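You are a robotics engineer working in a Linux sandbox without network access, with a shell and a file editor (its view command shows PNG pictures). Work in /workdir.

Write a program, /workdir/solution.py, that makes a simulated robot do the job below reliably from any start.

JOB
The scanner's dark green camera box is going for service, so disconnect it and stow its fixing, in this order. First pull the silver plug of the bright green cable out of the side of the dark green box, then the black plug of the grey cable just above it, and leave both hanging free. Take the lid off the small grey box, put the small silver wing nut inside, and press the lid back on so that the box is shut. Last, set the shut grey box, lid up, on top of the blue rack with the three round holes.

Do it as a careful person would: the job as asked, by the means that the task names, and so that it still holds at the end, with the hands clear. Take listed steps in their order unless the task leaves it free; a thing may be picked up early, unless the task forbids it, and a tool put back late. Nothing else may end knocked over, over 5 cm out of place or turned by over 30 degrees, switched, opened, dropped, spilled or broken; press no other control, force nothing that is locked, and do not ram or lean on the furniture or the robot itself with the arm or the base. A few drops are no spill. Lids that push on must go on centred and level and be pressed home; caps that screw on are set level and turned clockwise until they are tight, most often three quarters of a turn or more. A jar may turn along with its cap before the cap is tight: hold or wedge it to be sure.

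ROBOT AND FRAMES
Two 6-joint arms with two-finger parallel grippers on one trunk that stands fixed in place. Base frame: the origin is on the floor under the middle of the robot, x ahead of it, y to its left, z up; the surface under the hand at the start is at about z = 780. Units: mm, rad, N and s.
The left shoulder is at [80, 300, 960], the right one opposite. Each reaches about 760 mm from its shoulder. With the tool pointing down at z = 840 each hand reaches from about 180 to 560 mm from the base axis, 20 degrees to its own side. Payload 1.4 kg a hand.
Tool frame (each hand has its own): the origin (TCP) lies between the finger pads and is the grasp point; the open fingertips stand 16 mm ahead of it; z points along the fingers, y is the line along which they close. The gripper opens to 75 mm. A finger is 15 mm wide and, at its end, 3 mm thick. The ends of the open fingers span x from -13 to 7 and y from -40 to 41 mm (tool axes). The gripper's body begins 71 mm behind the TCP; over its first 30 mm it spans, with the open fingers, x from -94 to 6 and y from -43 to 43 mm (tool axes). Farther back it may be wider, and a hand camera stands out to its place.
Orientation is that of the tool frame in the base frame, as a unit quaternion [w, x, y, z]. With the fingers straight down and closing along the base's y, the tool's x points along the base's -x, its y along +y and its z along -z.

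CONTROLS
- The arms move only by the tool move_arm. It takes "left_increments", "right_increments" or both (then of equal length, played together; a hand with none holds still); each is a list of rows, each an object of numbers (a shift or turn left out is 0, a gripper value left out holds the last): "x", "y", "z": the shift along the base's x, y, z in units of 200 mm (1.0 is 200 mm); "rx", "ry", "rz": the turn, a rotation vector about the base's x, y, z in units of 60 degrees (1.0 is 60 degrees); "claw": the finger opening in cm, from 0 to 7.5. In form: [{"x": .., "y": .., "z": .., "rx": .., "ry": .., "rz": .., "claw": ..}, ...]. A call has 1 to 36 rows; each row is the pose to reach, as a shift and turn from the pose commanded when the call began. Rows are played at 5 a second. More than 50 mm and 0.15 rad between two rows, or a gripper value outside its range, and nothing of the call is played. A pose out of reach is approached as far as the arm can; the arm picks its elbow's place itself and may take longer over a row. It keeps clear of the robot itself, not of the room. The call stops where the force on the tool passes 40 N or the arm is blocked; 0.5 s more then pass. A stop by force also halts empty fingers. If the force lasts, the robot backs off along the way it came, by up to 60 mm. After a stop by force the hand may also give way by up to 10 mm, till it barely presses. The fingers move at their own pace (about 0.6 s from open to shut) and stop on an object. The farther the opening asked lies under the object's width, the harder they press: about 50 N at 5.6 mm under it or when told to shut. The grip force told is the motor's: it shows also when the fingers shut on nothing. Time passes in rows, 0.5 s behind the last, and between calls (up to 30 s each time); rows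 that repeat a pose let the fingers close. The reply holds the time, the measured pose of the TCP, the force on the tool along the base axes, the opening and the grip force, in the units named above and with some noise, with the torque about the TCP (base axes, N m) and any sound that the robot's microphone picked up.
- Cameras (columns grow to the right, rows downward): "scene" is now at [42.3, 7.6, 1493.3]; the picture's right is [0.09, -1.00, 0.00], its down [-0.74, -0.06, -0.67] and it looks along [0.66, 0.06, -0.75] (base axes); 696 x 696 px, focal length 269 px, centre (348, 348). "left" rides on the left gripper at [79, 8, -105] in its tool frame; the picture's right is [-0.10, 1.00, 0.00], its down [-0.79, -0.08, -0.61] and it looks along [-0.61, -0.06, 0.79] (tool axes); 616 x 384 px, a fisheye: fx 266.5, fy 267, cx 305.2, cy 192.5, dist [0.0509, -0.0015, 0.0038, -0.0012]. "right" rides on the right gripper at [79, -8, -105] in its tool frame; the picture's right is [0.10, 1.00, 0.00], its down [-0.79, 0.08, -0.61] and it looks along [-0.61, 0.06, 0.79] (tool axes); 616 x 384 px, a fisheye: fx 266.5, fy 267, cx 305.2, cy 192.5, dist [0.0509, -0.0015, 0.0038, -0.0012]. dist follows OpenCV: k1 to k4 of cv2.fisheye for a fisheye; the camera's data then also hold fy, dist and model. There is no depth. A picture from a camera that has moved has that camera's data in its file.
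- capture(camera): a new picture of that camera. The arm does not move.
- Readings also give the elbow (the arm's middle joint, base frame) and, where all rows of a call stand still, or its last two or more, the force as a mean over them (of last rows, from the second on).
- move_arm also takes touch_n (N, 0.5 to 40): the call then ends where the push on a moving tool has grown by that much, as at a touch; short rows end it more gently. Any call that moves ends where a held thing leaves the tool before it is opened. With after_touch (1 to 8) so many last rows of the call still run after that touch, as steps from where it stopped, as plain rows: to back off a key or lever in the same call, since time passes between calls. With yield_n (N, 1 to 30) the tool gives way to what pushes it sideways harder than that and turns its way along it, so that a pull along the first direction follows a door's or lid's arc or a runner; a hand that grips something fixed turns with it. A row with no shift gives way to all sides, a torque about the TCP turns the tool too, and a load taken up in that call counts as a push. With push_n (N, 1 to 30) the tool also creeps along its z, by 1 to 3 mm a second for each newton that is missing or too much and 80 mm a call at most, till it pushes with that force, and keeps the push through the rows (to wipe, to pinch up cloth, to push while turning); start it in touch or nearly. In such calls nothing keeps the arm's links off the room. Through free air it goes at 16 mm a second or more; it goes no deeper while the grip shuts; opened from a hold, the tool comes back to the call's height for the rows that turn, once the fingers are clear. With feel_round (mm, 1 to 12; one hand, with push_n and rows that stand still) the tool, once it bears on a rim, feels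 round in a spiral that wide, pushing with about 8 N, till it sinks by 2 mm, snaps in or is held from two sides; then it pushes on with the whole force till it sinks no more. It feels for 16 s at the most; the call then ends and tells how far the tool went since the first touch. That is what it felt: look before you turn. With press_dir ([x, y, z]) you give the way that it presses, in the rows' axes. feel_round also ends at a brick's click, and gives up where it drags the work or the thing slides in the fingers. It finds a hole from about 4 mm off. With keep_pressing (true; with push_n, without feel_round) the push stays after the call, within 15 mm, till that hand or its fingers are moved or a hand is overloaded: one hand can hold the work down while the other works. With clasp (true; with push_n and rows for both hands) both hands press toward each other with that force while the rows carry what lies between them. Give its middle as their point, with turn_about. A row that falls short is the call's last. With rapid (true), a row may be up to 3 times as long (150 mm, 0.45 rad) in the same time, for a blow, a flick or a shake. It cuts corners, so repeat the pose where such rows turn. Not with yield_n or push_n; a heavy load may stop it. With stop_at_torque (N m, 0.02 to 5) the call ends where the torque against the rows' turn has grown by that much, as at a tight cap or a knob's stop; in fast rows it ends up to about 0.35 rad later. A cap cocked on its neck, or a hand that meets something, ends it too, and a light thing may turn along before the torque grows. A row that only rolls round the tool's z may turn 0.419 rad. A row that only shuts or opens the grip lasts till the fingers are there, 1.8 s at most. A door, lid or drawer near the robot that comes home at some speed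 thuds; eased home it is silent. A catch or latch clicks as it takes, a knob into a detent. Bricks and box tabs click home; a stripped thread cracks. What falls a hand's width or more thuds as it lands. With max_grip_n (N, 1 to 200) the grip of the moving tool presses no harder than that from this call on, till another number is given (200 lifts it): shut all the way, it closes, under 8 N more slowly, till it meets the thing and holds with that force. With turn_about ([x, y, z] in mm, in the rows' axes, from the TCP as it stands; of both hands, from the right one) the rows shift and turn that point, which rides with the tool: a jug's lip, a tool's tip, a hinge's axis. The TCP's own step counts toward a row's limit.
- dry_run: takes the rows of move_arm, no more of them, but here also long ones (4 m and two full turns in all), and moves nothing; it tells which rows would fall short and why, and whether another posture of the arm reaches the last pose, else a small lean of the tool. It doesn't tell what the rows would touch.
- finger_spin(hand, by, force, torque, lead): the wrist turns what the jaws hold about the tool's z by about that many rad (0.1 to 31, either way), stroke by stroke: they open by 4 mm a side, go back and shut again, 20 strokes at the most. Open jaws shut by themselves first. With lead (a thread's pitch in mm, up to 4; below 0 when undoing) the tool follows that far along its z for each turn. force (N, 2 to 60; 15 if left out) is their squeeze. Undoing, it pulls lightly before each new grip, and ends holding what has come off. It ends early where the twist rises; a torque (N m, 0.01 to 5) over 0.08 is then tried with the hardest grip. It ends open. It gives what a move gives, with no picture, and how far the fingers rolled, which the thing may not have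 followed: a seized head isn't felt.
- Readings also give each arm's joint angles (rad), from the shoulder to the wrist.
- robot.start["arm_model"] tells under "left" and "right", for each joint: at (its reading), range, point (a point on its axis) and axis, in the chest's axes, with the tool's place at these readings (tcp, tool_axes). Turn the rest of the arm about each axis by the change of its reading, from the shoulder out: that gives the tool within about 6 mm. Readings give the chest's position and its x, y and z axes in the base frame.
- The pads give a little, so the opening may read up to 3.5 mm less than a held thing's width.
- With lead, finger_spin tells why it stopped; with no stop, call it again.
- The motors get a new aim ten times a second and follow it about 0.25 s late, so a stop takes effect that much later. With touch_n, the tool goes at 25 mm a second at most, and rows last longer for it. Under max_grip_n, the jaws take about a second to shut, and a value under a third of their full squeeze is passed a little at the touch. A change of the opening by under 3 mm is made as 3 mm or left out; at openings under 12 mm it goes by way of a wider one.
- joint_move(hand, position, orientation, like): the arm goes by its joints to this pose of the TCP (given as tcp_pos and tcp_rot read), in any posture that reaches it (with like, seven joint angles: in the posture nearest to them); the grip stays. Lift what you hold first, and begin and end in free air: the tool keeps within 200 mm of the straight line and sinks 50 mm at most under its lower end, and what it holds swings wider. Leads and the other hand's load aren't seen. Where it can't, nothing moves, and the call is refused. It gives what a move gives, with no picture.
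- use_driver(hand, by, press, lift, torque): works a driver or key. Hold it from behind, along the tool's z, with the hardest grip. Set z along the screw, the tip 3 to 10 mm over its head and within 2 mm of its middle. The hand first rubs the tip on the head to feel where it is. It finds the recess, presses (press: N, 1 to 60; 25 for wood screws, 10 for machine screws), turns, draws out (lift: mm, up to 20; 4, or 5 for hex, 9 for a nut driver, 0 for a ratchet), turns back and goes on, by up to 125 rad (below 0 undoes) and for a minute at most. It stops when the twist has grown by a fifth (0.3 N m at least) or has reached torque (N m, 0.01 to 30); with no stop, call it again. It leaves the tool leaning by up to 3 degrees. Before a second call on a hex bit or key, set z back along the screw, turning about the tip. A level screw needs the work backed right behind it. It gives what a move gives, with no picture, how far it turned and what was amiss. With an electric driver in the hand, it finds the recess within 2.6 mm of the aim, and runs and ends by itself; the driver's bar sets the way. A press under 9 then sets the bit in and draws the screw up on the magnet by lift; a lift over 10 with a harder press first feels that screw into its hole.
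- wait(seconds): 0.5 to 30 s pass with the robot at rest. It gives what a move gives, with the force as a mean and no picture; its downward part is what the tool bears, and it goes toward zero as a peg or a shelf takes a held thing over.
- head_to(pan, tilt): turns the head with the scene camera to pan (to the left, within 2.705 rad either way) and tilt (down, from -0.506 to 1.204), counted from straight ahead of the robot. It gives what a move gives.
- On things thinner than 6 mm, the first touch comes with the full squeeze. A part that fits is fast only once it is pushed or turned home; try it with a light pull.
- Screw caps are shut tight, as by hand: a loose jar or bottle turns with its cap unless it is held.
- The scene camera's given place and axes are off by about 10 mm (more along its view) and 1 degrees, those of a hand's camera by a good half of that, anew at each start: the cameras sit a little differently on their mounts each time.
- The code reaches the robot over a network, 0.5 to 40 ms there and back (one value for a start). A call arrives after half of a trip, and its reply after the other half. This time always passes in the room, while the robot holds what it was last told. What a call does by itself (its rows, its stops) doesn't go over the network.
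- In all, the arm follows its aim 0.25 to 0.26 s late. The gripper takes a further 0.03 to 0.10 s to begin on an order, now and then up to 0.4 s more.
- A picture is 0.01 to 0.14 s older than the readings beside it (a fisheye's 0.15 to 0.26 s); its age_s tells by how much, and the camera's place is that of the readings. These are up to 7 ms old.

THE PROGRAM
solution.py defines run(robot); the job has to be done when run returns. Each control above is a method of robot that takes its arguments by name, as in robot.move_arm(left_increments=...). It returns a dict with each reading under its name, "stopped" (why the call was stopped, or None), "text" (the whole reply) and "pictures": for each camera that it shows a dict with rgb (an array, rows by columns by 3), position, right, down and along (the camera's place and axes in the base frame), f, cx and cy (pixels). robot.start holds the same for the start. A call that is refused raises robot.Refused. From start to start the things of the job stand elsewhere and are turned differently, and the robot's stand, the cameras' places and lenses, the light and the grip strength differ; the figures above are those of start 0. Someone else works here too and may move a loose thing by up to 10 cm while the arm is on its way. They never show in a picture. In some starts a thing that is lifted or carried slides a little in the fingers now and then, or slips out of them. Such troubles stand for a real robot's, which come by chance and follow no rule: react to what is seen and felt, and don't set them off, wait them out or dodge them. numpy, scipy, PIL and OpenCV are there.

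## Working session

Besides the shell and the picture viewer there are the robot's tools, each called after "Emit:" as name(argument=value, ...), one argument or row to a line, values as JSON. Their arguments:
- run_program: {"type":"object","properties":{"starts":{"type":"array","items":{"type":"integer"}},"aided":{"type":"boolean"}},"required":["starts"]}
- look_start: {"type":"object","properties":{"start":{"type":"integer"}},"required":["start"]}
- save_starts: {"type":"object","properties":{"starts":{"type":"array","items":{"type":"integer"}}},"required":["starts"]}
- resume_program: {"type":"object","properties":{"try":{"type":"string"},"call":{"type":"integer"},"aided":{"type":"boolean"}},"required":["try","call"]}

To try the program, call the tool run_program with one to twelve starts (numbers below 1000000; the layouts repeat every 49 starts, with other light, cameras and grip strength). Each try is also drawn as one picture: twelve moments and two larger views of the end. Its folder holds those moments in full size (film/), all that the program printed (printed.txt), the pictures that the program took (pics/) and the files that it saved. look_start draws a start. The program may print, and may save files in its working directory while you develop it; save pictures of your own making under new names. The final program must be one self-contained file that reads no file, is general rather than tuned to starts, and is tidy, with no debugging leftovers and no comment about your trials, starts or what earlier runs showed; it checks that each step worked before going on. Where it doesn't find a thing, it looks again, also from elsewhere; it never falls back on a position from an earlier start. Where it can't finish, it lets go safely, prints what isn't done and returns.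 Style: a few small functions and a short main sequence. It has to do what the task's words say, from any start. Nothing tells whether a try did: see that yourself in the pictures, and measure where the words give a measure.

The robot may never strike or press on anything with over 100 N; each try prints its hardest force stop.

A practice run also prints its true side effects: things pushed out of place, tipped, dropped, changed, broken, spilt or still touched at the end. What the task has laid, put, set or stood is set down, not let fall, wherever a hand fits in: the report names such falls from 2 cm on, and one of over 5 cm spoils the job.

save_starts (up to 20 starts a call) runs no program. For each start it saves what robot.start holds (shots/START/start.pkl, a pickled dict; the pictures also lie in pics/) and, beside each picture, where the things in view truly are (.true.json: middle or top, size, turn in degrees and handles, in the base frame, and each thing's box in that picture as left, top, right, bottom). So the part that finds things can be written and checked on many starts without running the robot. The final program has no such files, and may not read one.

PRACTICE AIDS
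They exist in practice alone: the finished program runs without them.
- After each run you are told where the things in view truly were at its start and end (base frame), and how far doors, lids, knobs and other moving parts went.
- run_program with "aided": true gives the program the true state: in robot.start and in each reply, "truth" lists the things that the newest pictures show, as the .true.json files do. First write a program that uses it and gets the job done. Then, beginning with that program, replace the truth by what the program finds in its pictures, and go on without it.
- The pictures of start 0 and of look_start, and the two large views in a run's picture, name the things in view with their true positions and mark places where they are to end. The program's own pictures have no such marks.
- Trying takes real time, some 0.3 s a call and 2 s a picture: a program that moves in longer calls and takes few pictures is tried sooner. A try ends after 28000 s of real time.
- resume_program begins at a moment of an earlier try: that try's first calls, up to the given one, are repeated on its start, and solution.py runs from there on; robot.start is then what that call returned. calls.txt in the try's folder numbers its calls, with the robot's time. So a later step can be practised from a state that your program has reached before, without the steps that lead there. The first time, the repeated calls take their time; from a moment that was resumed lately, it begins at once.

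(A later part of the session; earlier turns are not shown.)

```bash
cd /workdir; ls; ls dev runs; cat dev/kin.py; cat dev/lib0.py
```

```text
dev
pics
runs
shots
solution.py
start0
dev:
__pycache__
e1.py
e10.py
e11.py
e2.py
e3.py
e4.py
e5.py
e6.py
e7.py
e8.py
e9.py
fing.py
fingers.npy
id.py
kin.py
lib0.py
mont.py
r1.py
t1.py
tab.py
vis.py

runs:
003_start0
004_start0
005_start0
006_start0
007_start0
008_start0
009_start0
010_start0
011_start0
012_start0
013_start0
014_start0
015_start0
015_start4
import numpy as np, pickle
from scipy.spatial.transform import Rotation as Rot
from scipy.optimize import least_squares
class Kin:
    def __init__(s, m, chest):
        k=[0,1,3,4,5,6]
        s.at=np.array(m['at'])[k]; s.rng=np.array(m['range'])[k]
        s.pt=np.array(m['point'])[k]+chest; s.ax=np.array(m['axis'])[k]; s.ax/=np.linalg.norm(s.ax,axis=1)[:,None]
        s.tcp=np.array(m['tcp'])+chest; s.R=Rot.from_matrix(np.array(m['tool_axes']).T).as_matrix()
    def fk(s,q,full=False):
        R=np.eye(3); t=np.zeros(3); P=[];A=[]
        Rs=Rot.from_rotvec(s.ax*(q-s.at)[:,None]).as_matrix()
        for i in range(6):
            P.append(R@s.pt[i]+t);A.append(R@s.ax[i])
            t=t+R@(s.pt[i]-Rs[i]@s.pt[i]); R=R@Rs[i]
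        if full: return R@s.tcp+t,R@s.R,np.array(P),np.array(A)
        return R@s.tcp+t,R@s.R
    def ik(s,p,R,q=None,margin=0.03):
        q=(s.at if q is None else q).copy()
        for it in range(60):
            pp,RR,P,A=s.fk(q,True)
            e=np.r_[(p-pp)/300,Rot.from_matrix(R@RR.T).as_rotvec()]
            if np.linalg.norm(e)<1e-3: return q,True
            J=np.vstack([np.cross(A,pp-P).T/300,A.T])
            d=np.linalg.solve(J.T@J+1e-3*np.eye(6),J.T@e)
            q=np.clip(q+d*min(1,0.4/np.abs(d).max()),s.rng[:,0]+margin,s.rng[:,1]-margin)
        return q,False
def tool(yaw,lean,roll=0):
    return Rot.from_euler('z',yaw,degrees=True).as_matrix()@Rot.from_euler('y',180-lean,degrees=True).as_matrix()@Rot.from_euler('z',roll,degrees=True).as_matrix()
if __name__=='__main__':
    s=pickle.load(open('/workdir/shots/0/start.pkl','rb'))
    K=Kin(s['arm_model']['right'],np.array(s['chest position']))
    for z in (790,840,900,950):
      for lean in (0,15,30,45,55,65,75,90):
        ok=[x for x in range(150,860,10) if K.ik(np.array([x,-300,z]),tool(0,lean))[1]]
        print(z,lean,ok[0]-60,ok[-1]-60)
import numpy as np, pickle, cv2, os
from scipy.spatial.transform import Rotation as Rot
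def tool(yaw,lean,roll=0):
    return Rot.from_euler('z',yaw,degrees=True).as_matrix()@Rot.from_euler('y',180-lean,degrees=True).as_matrix()@Rot.from_euler('z',roll,degrees=True).as_matrix()
def q2R(q): return Rot.from_quat(np.r_[q[1:],q[0]]).as_matrix()
LOG=[]
class Arm:
    def __init__(s,robot,side):
        s.robot=robot; s.side=side; s.read(robot.start); s.cp=s.p.copy(); s.cR=s.R.copy()
    def read(s,r):
        s.r=r; s.p=np.array(r[s.side+'_tcp_pos']); s.R=q2R(r[s.side+'_tcp_rot']); s.w=r[s.side+'_grip_width']; s.F=np.array(r[s.side+'_contact_force'])
    def move(s,p=None,R=None,claw=None,step=40,hold=0,tag='',**kw):
        p=s.cp if p is None else np.array(p,float); R=s.cR if R is None else R
        d=p-s.cp; rv=Rot.from_matrix(R@s.cR.T).as_rotvec()
        n=int(max(1,np.ceil(np.linalg.norm(d)/step),np.ceil(np.linalg.norm(rv)/0.13)))
        rows=[]
        for i in list(range(1,n+1))+[n]*hold:
            a=d*i/n/200; b=rv*i/n/(np.pi/3)
            row=dict(zip(('x','y','z','rx','ry','rz'),map(float,np.r_[a,b])))
            if claw is not None: row['claw']=claw/10
            rows.append(row)
        r=s.robot.move_arm(**{s.side+'_increments':rows},**kw)
        s.read(r); s.cp=p.copy(); s.cR=R.copy()
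        print(tag,s.side,'t',r['clock'],'cmd',p.round(1),'err',(s.p-p).round(1),np.degrees(Rot.from_matrix(s.R@R.T).as_rotvec()).round(1),'F',s.F,'w',s.w,r[s.side+'_gripper_force'],r['stopped'],list(r['pictures']), [l for l in r['text'].split('\n') if 'sound' in l.lower()])
        return r
    def settle(s,p,R,n=2,**kw):
        for i in range(n):
            s.move(s.cp+(p-s.p),R@s.R.T@s.cR,**kw)
    def snap(s,tag,cam=None):
        r=s.robot.capture(camera=cam or s.side)
        LOG.append((tag,dict(r))); pickle.dump(LOG,open('log.pkl','wb'))
        return r
def truth(r,name,near=None):
    t=r['truth']; t=t['things'] if isinstance(t,dict) else t
    c=[x for x in t if x['name']==name]
    if near is not None: c.sort(key=lambda x:np.linalg.norm(np.array(x['centre'])[:2]-near[:2]))
    return c[0] if c else None
def show(r,*names):
    for t in r['truth']:
        if t['name'] in names: print('    ',t['name'],t['centre'],t.get('yaw'),t.get('tilt'))
def sh(A,cam=None):
    r=A.snap('x',cam)
    print('    ',' | '.join(f"{t['name']} {t['centre']} {t.get('yaw')} {t.get('tilt')}" for t in r['truth'] if t['name'].startswith('parts box') and t['centre'][1]<200))
    return r
def rv(v): return Rot.from_rotvec(np.radians(v)).as_matrix()
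def notes(r):
    return [l for l in r['text'].split('\n') if l.split(':')[0] not in r]
```

```bash
cd /workdir; cat dev/vis.py; cat dev/mont.py; cat dev/tab.py; cat dev/e11.py
```

```text
import numpy as np, cv2, pickle
from scipy.spatial.transform import Rotation as Rot
from scipy.optimize import least_squares
from scipy.ndimage import map_coordinates

def frame(p=(0,0,0), R=None):
    T=np.eye(4); T[:3,3]=p
    if R is not None: T[:3,:3]=R
    return T
def turn(v): return cv2.Rodrigues(np.radians(np.asarray(v,float)))[0]
def nudge(x): return frame(x[:3],turn(x[3:6]))
def apply(T,P): return np.asarray(P,float)@T[:3,:3].T+T[:3,3]
inv=np.linalg.inv
def unit(v): return v/np.linalg.norm(v,axis=-1,keepdims=True)
def toolpose(r,side):
    q=r[side+'_tcp_rot']; return frame(r[side+'_tcp_pos'],Rot.from_quat(np.r_[q[1:],q[0]]).as_matrix())
class View:
    def __init__(s,pic,mount=np.eye(4)):
        s.rgb=np.asarray(pic['rgb']).astype(np.float32)
        s.pose=frame(pic['position'],Rot.from_matrix(np.column_stack([pic['right'],pic['down'],pic['along']])).as_matrix())@mount
        s.f=np.array([pic['f'],pic.get('fy',pic['f'])]); s.c=np.array([pic['cx'],pic['cy']]); s.dist=pic.get('dist')
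        s.grey=s.rgb.mean(2)
        s.tone=cv2.GaussianBlur(s.grey,(0,0),0.8)/(np.median(s.grey)+20)
    def project(s,P):
        q=apply(inv(s.pose),P)
        if s.dist is None: return q[...,:2]/np.maximum(q[...,2:],1e-3)*s.f+s.c
        r=np.hypot(q[...,0],q[...,1])+1e-9; a=np.arctan2(r,q[...,2])
        return q[...,:2]*(s.bend(a)/r)[...,None]*s.f+s.c
    def bend(s,a): return a*np.polyval(np.r_[s.dist[::-1],1],np.minimum(a,1.5)**2)
    def rays(s,uv):
        m=(np.asarray(uv,float)-s.c)/s.f
        r=np.linalg.norm(m,axis=-1,keepdims=True)+1e-9
        g=np.linspace(0,1.6,800)
        a=np.arctan(r) if s.dist is None else np.interp(r,s.bend(g),g)
        return np.concatenate([m/r*np.sin(a),np.cos(a)],-1)@s.pose[:3,:3].T
    def hit(s,uv,level,axis=2):
        d=s.rays(uv); o=s.pose[:3,3]
        return o+d*(level-o[axis])/d[...,axis:axis+1]
def sample(img,uv):
    return map_coordinates(img,[uv[...,1],uv[...,0]],order=1,mode='nearest')
def outline(pts,step,closed=False):
    pts=np.array(pts,float)
    if closed: pts=np.vstack([pts,pts[:1]])
    out=[]
    for a,b in zip(pts[:-1],pts[1:]):
        n=max(1,round(np.linalg.norm(b-a)/step)); P=a+np.outer((np.arange(n)+.5)/n,b-a)
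        out.append(np.stack([P,P+0.1*unit(b-a)],1))
    return np.concatenate(out)
def drawn(view,E):
    uv=view.project(E); t=unit(uv[...,1,:]-uv[...,0,:])
    return uv[...,0,:],np.stack([t[...,1],-t[...,0]],-1)
def contrast(img,uv,n,w=1.0): return sample(img,uv+w*n)-sample(img,uv-w*n)
def fit(view,E,T,sigma,spans=(6,3,2),img=None,signed=False,mask=None,least=0.02):
    img=view.tone if img is None else img; x=np.zeros(6); sigma=np.array(sigma,float)
    for span in spans:
        uv,n=drawn(view,apply(T@nudge(x),E))
        o=np.arange(-span,span+.01,.25)
        g=contrast(img,uv[:,None]+o[:,None]*n[:,None],n[:,None]); g=g if signed else np.abs(g)
        peak=np.zeros_like(g,bool); peak[:,1:-1]=(g[:,1:-1]>=g[:,2:])&(g[:,1:-1]>=g[:,:-2])
        k=np.argmax(g*peak*np.exp(-.5*(o/span)**2),1); st=(g*peak)[np.arange(len(k)),k]
        seen=np.ones(len(k),bool) if mask is None else sample(mask,uv)>.99
        w=np.clip(st/least/3,0,1)*(st>least)*seen; tgt=uv+o[k,None]*n
        miss=lambda x:((view.project(apply(T@nudge(x),E[:,0]))-tgt)*n).sum(1)
        c=span/5
        x=least_squares(lambda x:np.r_[w*c*np.sign(miss(x))*np.sqrt(np.log1p((miss(x)/c)**2)),x/sigma],x,x_scale=sigma,max_nfev=15).x
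    good=(np.abs(miss(x))<1.0)&(w>0)
    return T@nudge(x),good.sum()/max(seen.sum(),1),dict(x=x,tgt=tgt,good=good,miss=miss(x),n=n,seen=seen)
def draw(view,Ps,scale=2,gamma=0.7,cols=((255,0,0),(0,255,0),(255,255,0),(0,255,255))):
    im=cv2.resize((255*(view.rgb/255)**gamma).astype(np.uint8),None,fx=scale,fy=scale,interpolation=cv2.INTER_CUBIC)
    for P,c in zip(Ps,cols):
        for u in (view.project(P)+.5)*scale-.5:
            if np.abs(u).max()<1e4: cv2.circle(im,(int(round(u[0])),int(round(u[1]))),1,c,-1)
    return im
import itertools
FINGERS=np.load('/workdir/dev/fingers.npy')
def nominal(c):
    s=1 if c=='left' else -1
    return frame([79,8*s,-105.3],Rot.from_matrix(np.array([[-0.098*s,0.995,0],[-0.787,-0.078*s,-0.612],[-0.61,-0.06*s,0.79]]).T).as_matrix())
def finger_edges(c,w=75):
    E=np.concatenate([outline(m+[0,s*(75-w)/2,0],2.5) for m,s in zip(FINGERS,(1,-1))])
    return E[:,::-1]*[1,-1,1] if c=='right' else E
def calibrate(pic,c,w=75):
    v=View(pic); v.pose=nominal(c); E=finger_edges(c,w)
    G=np.array(list(itertools.product(np.arange(-14,14.1,2),repeat=3)))
    uv,n=drawn(v,E[None,::2]+G[:,None,None])
    sc=np.clip(contrast(v.tone,uv,n,2.5),0,.12).mean(1)
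    T,q,_=fit(v,E,frame(G[sc.argmax()]),(5,5,5,.5,.5,.5),spans=(4,3,2),signed=True)
    return inv(T)@nominal(c),q
def prism(a,b,r,z0,z1):
    t=np.radians([0,45,90]) if r else np.zeros(1)
    return np.array([[sx*(a-r+r*np.cos(k)),sy*(b-r+r*np.sin(k)),z] for sx in(1,-1) for sy in(1,-1) for k in t for z in(z0,z1)])
LID=prism(57,39.5,0,0.4,2.6); BODY=prism(55,37.5,6,-44.5,0)
def flat(P,eye):
    d=unit(-eye); a=unit(np.cross(d,[.3,.9,.1])); Q=P-eye
    return (np.stack([Q@a,Q@np.cross(d,a)],-1)/(Q@d)[:,None]).astype(np.float32)
def silhouette(P,eye): return P[cv2.convexHull(flat(P,eye),returnPoints=False)[:,0]]
def union_edges(parts,eye,step=3):
    hulls=[silhouette(P,eye) for P in parts]; out=[]
    for i,h in enumerate(hulls):
        E=outline(h,step,True)
        for g in hulls[:i]:
            E=E[[cv2.pointPolygonTest(flat(g,eye),tuple(map(float,p)),True)<-.01 for p in flat(E[:,0],eye)]]
        out.append(E)
    return np.concatenate(out)
def fit_solid(v,parts,T,sigma,spans=(8,4,2),**kw):
    for sp in spans:
        E=union_edges(parts,apply(inv(T),v.pose[:3,3]))
        T,q,I=fit(v,E,T,sigma,spans=(sp,),**kw)
    return T,q,E
def pr(T): return f"{T[:3,3].round(1)} {Rot.from_matrix(T[:3,:3]).as_euler('xyz',degrees=True).round(1)}"
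def tool(yaw,lean,roll=0): return turn([0,0,yaw])@turn([0,180-lean,0])@turn([0,0,roll])
def grid(*spec):
    return np.array(list(itertools.product(*[np.arange(-r,r+1e-6,s) if r else [0.] for r,s in spec])))
def search(v,E,T,G,w=2.5,cap=.12,signed=False,img=None):
    G=np.c_[G,np.zeros((len(G),6-G.shape[1]))]
    R=Rot.from_rotvec(G[:,3:],degrees=True).as_matrix()
    uv,n=drawn(v,apply(T,np.einsum('gij,nkj->gnki',R,E)+G[:,None,None,:3]))
    c=contrast(v.tone if img is None else img,uv,n,w); c=c if signed else np.abs(c)
    sc=np.clip(c,0,cap).mean(1)/cap
    return T@nudge(G[sc.argmax()]),sc.max()
import sys
from PIL import Image, ImageDraw
def mont(files,out='/workdir/pics/m1.png',cols=2,scale=1.0,crop=None):
    ims=[]
    for f in files:
        im=Image.open(f).convert('RGB') if isinstance(f,str) else Image.fromarray(f)
        if crop: im=im.crop(crop)
        im=im.resize((int(im.width*scale),int(im.height*scale)),Image.LANCZOS)
        if isinstance(f,str): ImageDraw.Draw(im).text((3,3),'/'.join(f.split('/')[-3::2]),fill=(255,255,0))
        ims.append(im)
    w=max(i.width for i in ims);h=max(i.height for i in ims)
    W=Image.new('RGB',(w*cols,h*((len(ims)+cols-1)//cols)))
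    for k,i in enumerate(ims): W.paste(i,(w*(k%cols),h*(k//cols)))
    W.save(out)
if __name__=='__main__':
    a=sys.argv[1:]; crop=None
    if ',' in a[2]: crop=tuple(map(int,a.pop(2).split(',')))
    mont(a[2:],cols=int(a[0]),scale=float(a[1]),crop=crop)
import json,pickle,glob,os
for i in sorted(int(x) for x in os.listdir('shots')):
    s=pickle.load(open(f'shots/{i}/start.pkl','rb'))
    t=json.load(open(f'shots/{i}/pics/000_scene.true.json'))['things']
    print(i, s['head pan, tilt'], s['left_tcp_pos'], s['right_tcp_pos'], s['chest position'], s['pictures']['scene']['f'])
    print('   ', ' | '.join(f"{x['name']} {[int(c) for c in x['centre']]} {x.get('yaw','')}" for x in sorted(t,key=lambda x:x['name']) if x['name'] in('data plug','trigger plug','parts box','wing nut','blue component rack')))
import sys; sys.path.insert(0,'/workdir/dev')
from kin import Kin
def run(robot):
    A=Arm(robot,'right'); L=Arm(robot,'left'); D=[]
    rng=np.random.default_rng(0)
    def mv(a,*x,**k):
        r=a.move(*x,**k); D.append((a.side,a.cp.copy(),a.cR.copy(),{k:v for k,v in r.items() if k not in('pictures','truth')})); pickle.dump(D,open('moves.pkl','wb'))
    tr={n:truth(robot.start,n) for n in('wing nut','blue component rack','data plug')}
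    for a,s in ((A,-1),(L,1)):
        mv(a,a.cp+[0,0,30]); mv(a,[330,s*300,1000],tool(0,30)); mv(a,[150,s*560,1000],tool(70*s,30))
    robot.head_to(pan=0,tilt=0.8); A.snap('survey','scene')
    mv(A,[330,-300,1000],tool(0,30))
    c=np.array(tr['blue component rack']['centre']); y=np.degrees(np.arctan2(c[1]+300,c[0]-60)); d=np.array([np.cos(np.radians(y)),np.sin(np.radians(y)),0])
    for r_,z,l in ((480,1020,20),(550,960,30)):
        mv(A,np.array([60,-300,z])+d*r_,tool(y,l)); A.snap('rack')
    p0=np.array([450,-200,960.])
    for i in range(40):
        s=(30,8,3,3)[i%4]
        mv(A,(p0 if i%4==0 else A.cp)+rng.normal(0,s,3)*[1,1,.6],rv(rng.normal(0,s/6,3))@(tool(15,30) if i%4==0 else A.cR),hold=2,step=20)
    mv(A,[250,-450,1000],tool(-40,30))
    c=np.array(tr['wing nut']['centre']); y=np.degrees(np.arctan2(c[1]-300,c[0]-60))
    mv(L,[330,300,1000],tool(0,30))
    for h in (110,60,35):
        mv(L,c+[0,0,h],tool(y,30)); L.snap('nut')
    mv(L,[380,200,1000],tool(0,40))
    p=np.array(tr['data plug']['centre']); R=tool(25,90,-90)
    mv(L,p+[-200,-60,-20],R); L.snap('plug')
    for o in ([-120,-150,30],[-150,20,30],[-100,-50,60],[-100,-50,-30]):
        mv(L,p+o,R); L.snap('plug')
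```

View /workdir/start0/pics/000_scene.png

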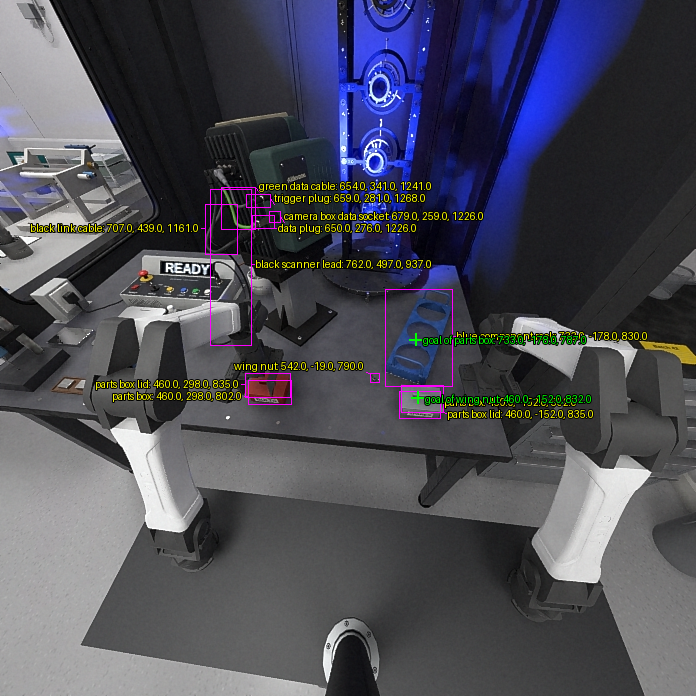

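```bash
cd /workdir; ls runs/015_start0/pics runs/015_start4/pics; python3 dev/mont.py 2 1.4 runs/015_start0/pics/*scene*.png runs/015_start4/pics/*scene*.png; cat shots/0/pics/000_scene.true.json | python3 -c "
import json,sys
for t in json.load(sys.stdin)['things']: print({k:v for k,v in t.items() if k!='box'})"
```

```text
runs/015_start0/pics:
000_left.json
000_left.png
000_right.json
000_right.png
000_scene.json
000_scene.png
010_scene.json
010_scene.png
013_right.json
013_right.png
016_right.json
016_right.png
070_left.json
070_left.png
072_left.json
072_left.png
074_left.json
074_left.png
078_left.json
078_left.png
080_left.json
080_left.png
082_left.json
082_left.png
084_left.json
084_left.png
087_left.json
087_left.png

runs/015_start4/pics:
000_left.json
000_left.png
000_right.json
000_right.png
000_scene.json
000_scene.png
010_scene.json
010_scene.png
013_right.json
013_right.png
016_right.json
016_right.png
070_left.json
070_left.png
072_left.json
072_left.png
074_left.json
074_left.png
078_left.json
078_left.png
080_left.json
080_left.png
082_left.json
082_left.png
084_left.json
084_left.png
087_left.json
087_left.png
{'name': 'data plug', 'centre': [650.0, 276.0, 1226.0], 'size': [14.0, 14.0, 60.0], 'yaw': -120.0, 'tilt': 89, 'foot_top_z': [1218.0, 1235.0]}
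{'name': 'trigger plug', 'centre': [659.0, 281.0, 1268.0], 'size': [13.0, 13.0, 64.0], 'yaw': -120.0, 'tilt': 89, 'foot_top_z': [1260.0, 1277.0]}
{'name': 'parts box', 'centre': [460.0, -152.0, 802.0], 'size': [110.0, 75.0, 45.0], 'yaw': -90.0, 'tilt': 0, 'foot_top_z': [780.0, 825.0]}
{'name': 'wing nut', 'centre': [542.0, -19.0, 790.0], 'size': [38.0, 12.0, 19.0], 'yaw': 50.0, 'tilt': 0, 'foot_top_z': [780.0, 799.0]}
{'name': 'blue component rack', 'centre': [733.0, -178.0, 830.0], 'size': [380.0, 132.0, 100.0], 'yaw': 160.0, 'tilt': 0, 'foot_top_z': [780.0, 880.0], 'handles': [[908.0, -241.0, 875.0], [558.0, -115.0, 875.0]]}
{'name': 'parts box lid', 'centre': [460.0, 298.0, 835.0], 'size': [114.0, 79.0, 20.0], 'yaw': -90.0, 'tilt': 0, 'foot_top_z': [825.0, 845.0]}
{'name': 'parts box', 'centre': [460.0, 298.0, 802.0], 'size': [110.0, 75.0, 45.0], 'yaw': -90.0, 'tilt': 0, 'foot_top_z': [780.0, 825.0]}
{'name': 'parts box lid', 'centre': [460.0, -152.0, 835.0], 'size': [114.0, 79.0, 20.0], 'yaw': -90.0, 'tilt': 0, 'foot_top_z': [825.0, 845.0]}
{'name': 'black scanner lead', 'centre': [762.0, 497.0, 937.0], 'corners': [[928.0, 555.0, 863.0], [928.0, 651.0, 907.0], [638.0, 573.0, 790.0], [615.0, 400.0, 1195.0]], 'top_z': 1263.0}
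{'name': 'black link cable', 'centre': [707.0, 439.0, 1161.0], 'corners': [[784.0, 430.0, 1207.0], [703.0, 471.0, 1150.0], [666.0, 439.0, 1131.0], [689.0, 384.0, 1152.0]], 'top_z': 1208.0}
{'name': 'green data cable', 'centre': [654.0, 341.0, 1241.0], 'corners': [[711.0, 385.0, 1274.0], [711.0, 385.0, 1274.0], [610.0, 306.0, 1228.0], [624.0, 291.0, 1227.0]], 'top_z': 1274.0}
{'name': 'camera box data socket', 'centre': [679.0, 259.0, 1226.0], 'moves': 'slides', 'axis': [-0.87, 0.5, 0.02], 'now': -0.0, 'shut_open': [0.0, 0.0]}
```

View /workdir/pics/m1.png

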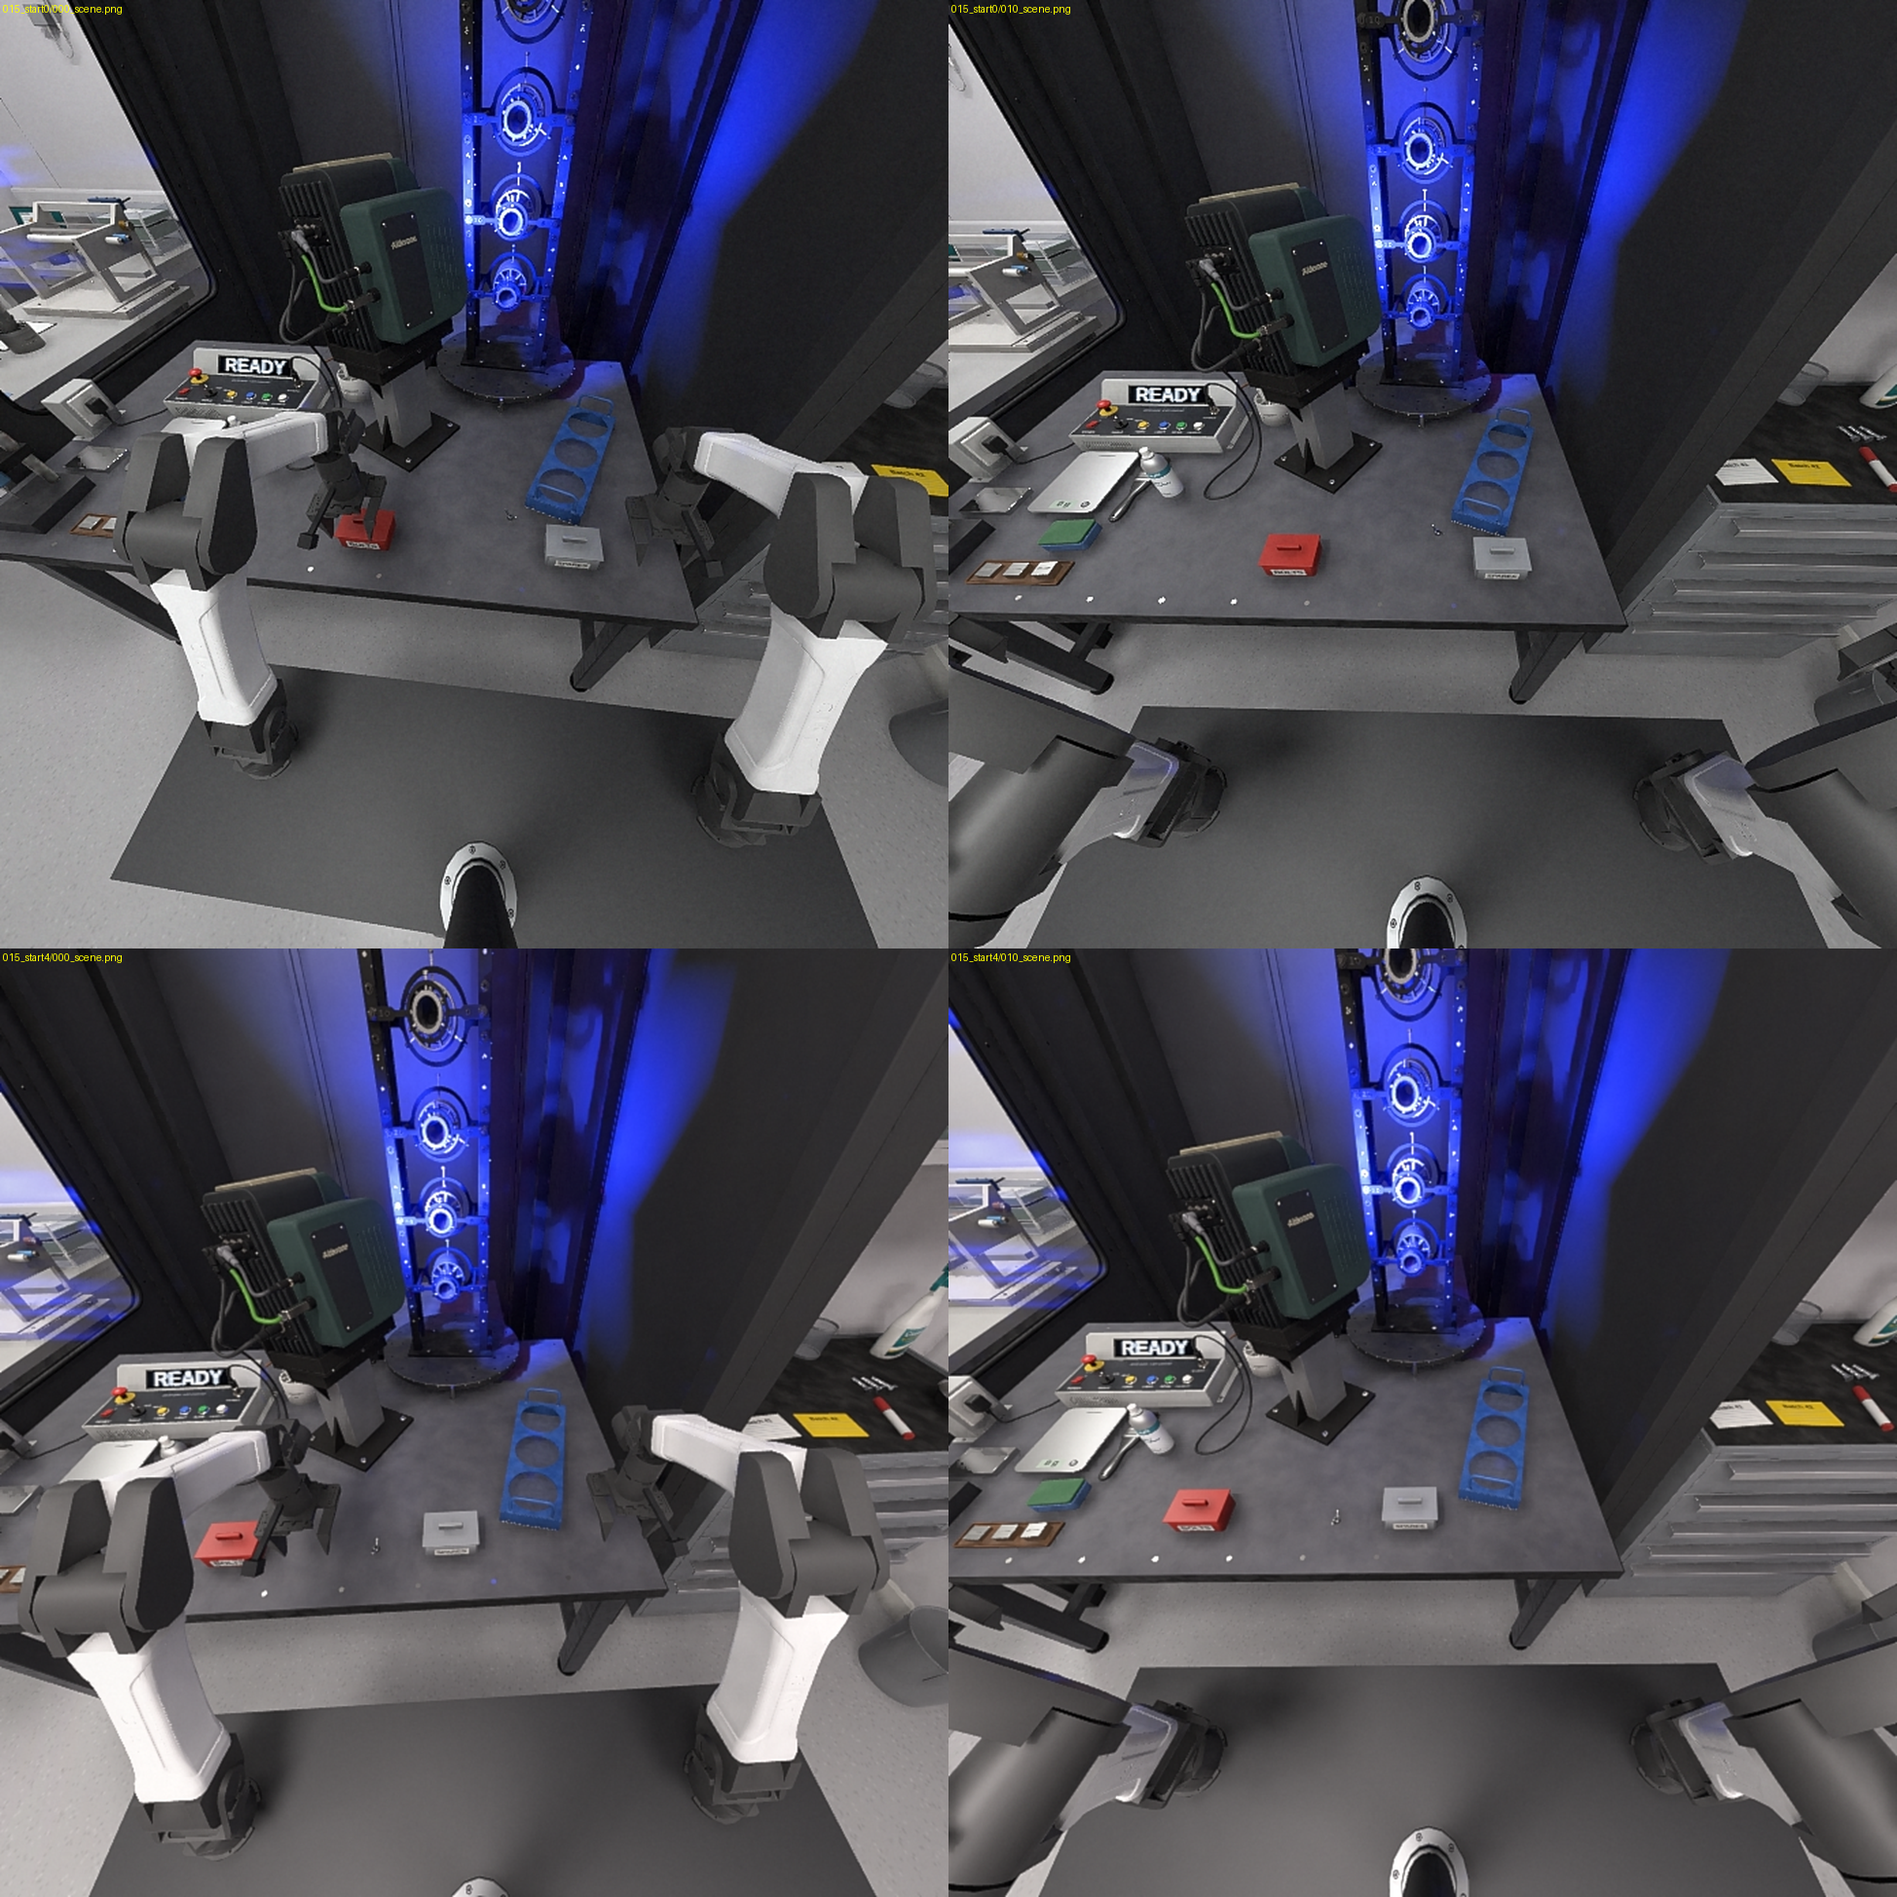

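```bash
cd /workdir; python3 dev/mont.py 3 1.0 runs/015_start0/pics/01[36]_right.png runs/015_start4/pics/016_right.png runs/015_start0/pics/07[024]_left.png runs/015_start4/pics/07[024]_left.png runs/015_start0/pics/078_left.png runs/015_start0/pics/08[024]_left.png runs/015_start4/pics/08[47]_left.png
```

```text
(no output)
```

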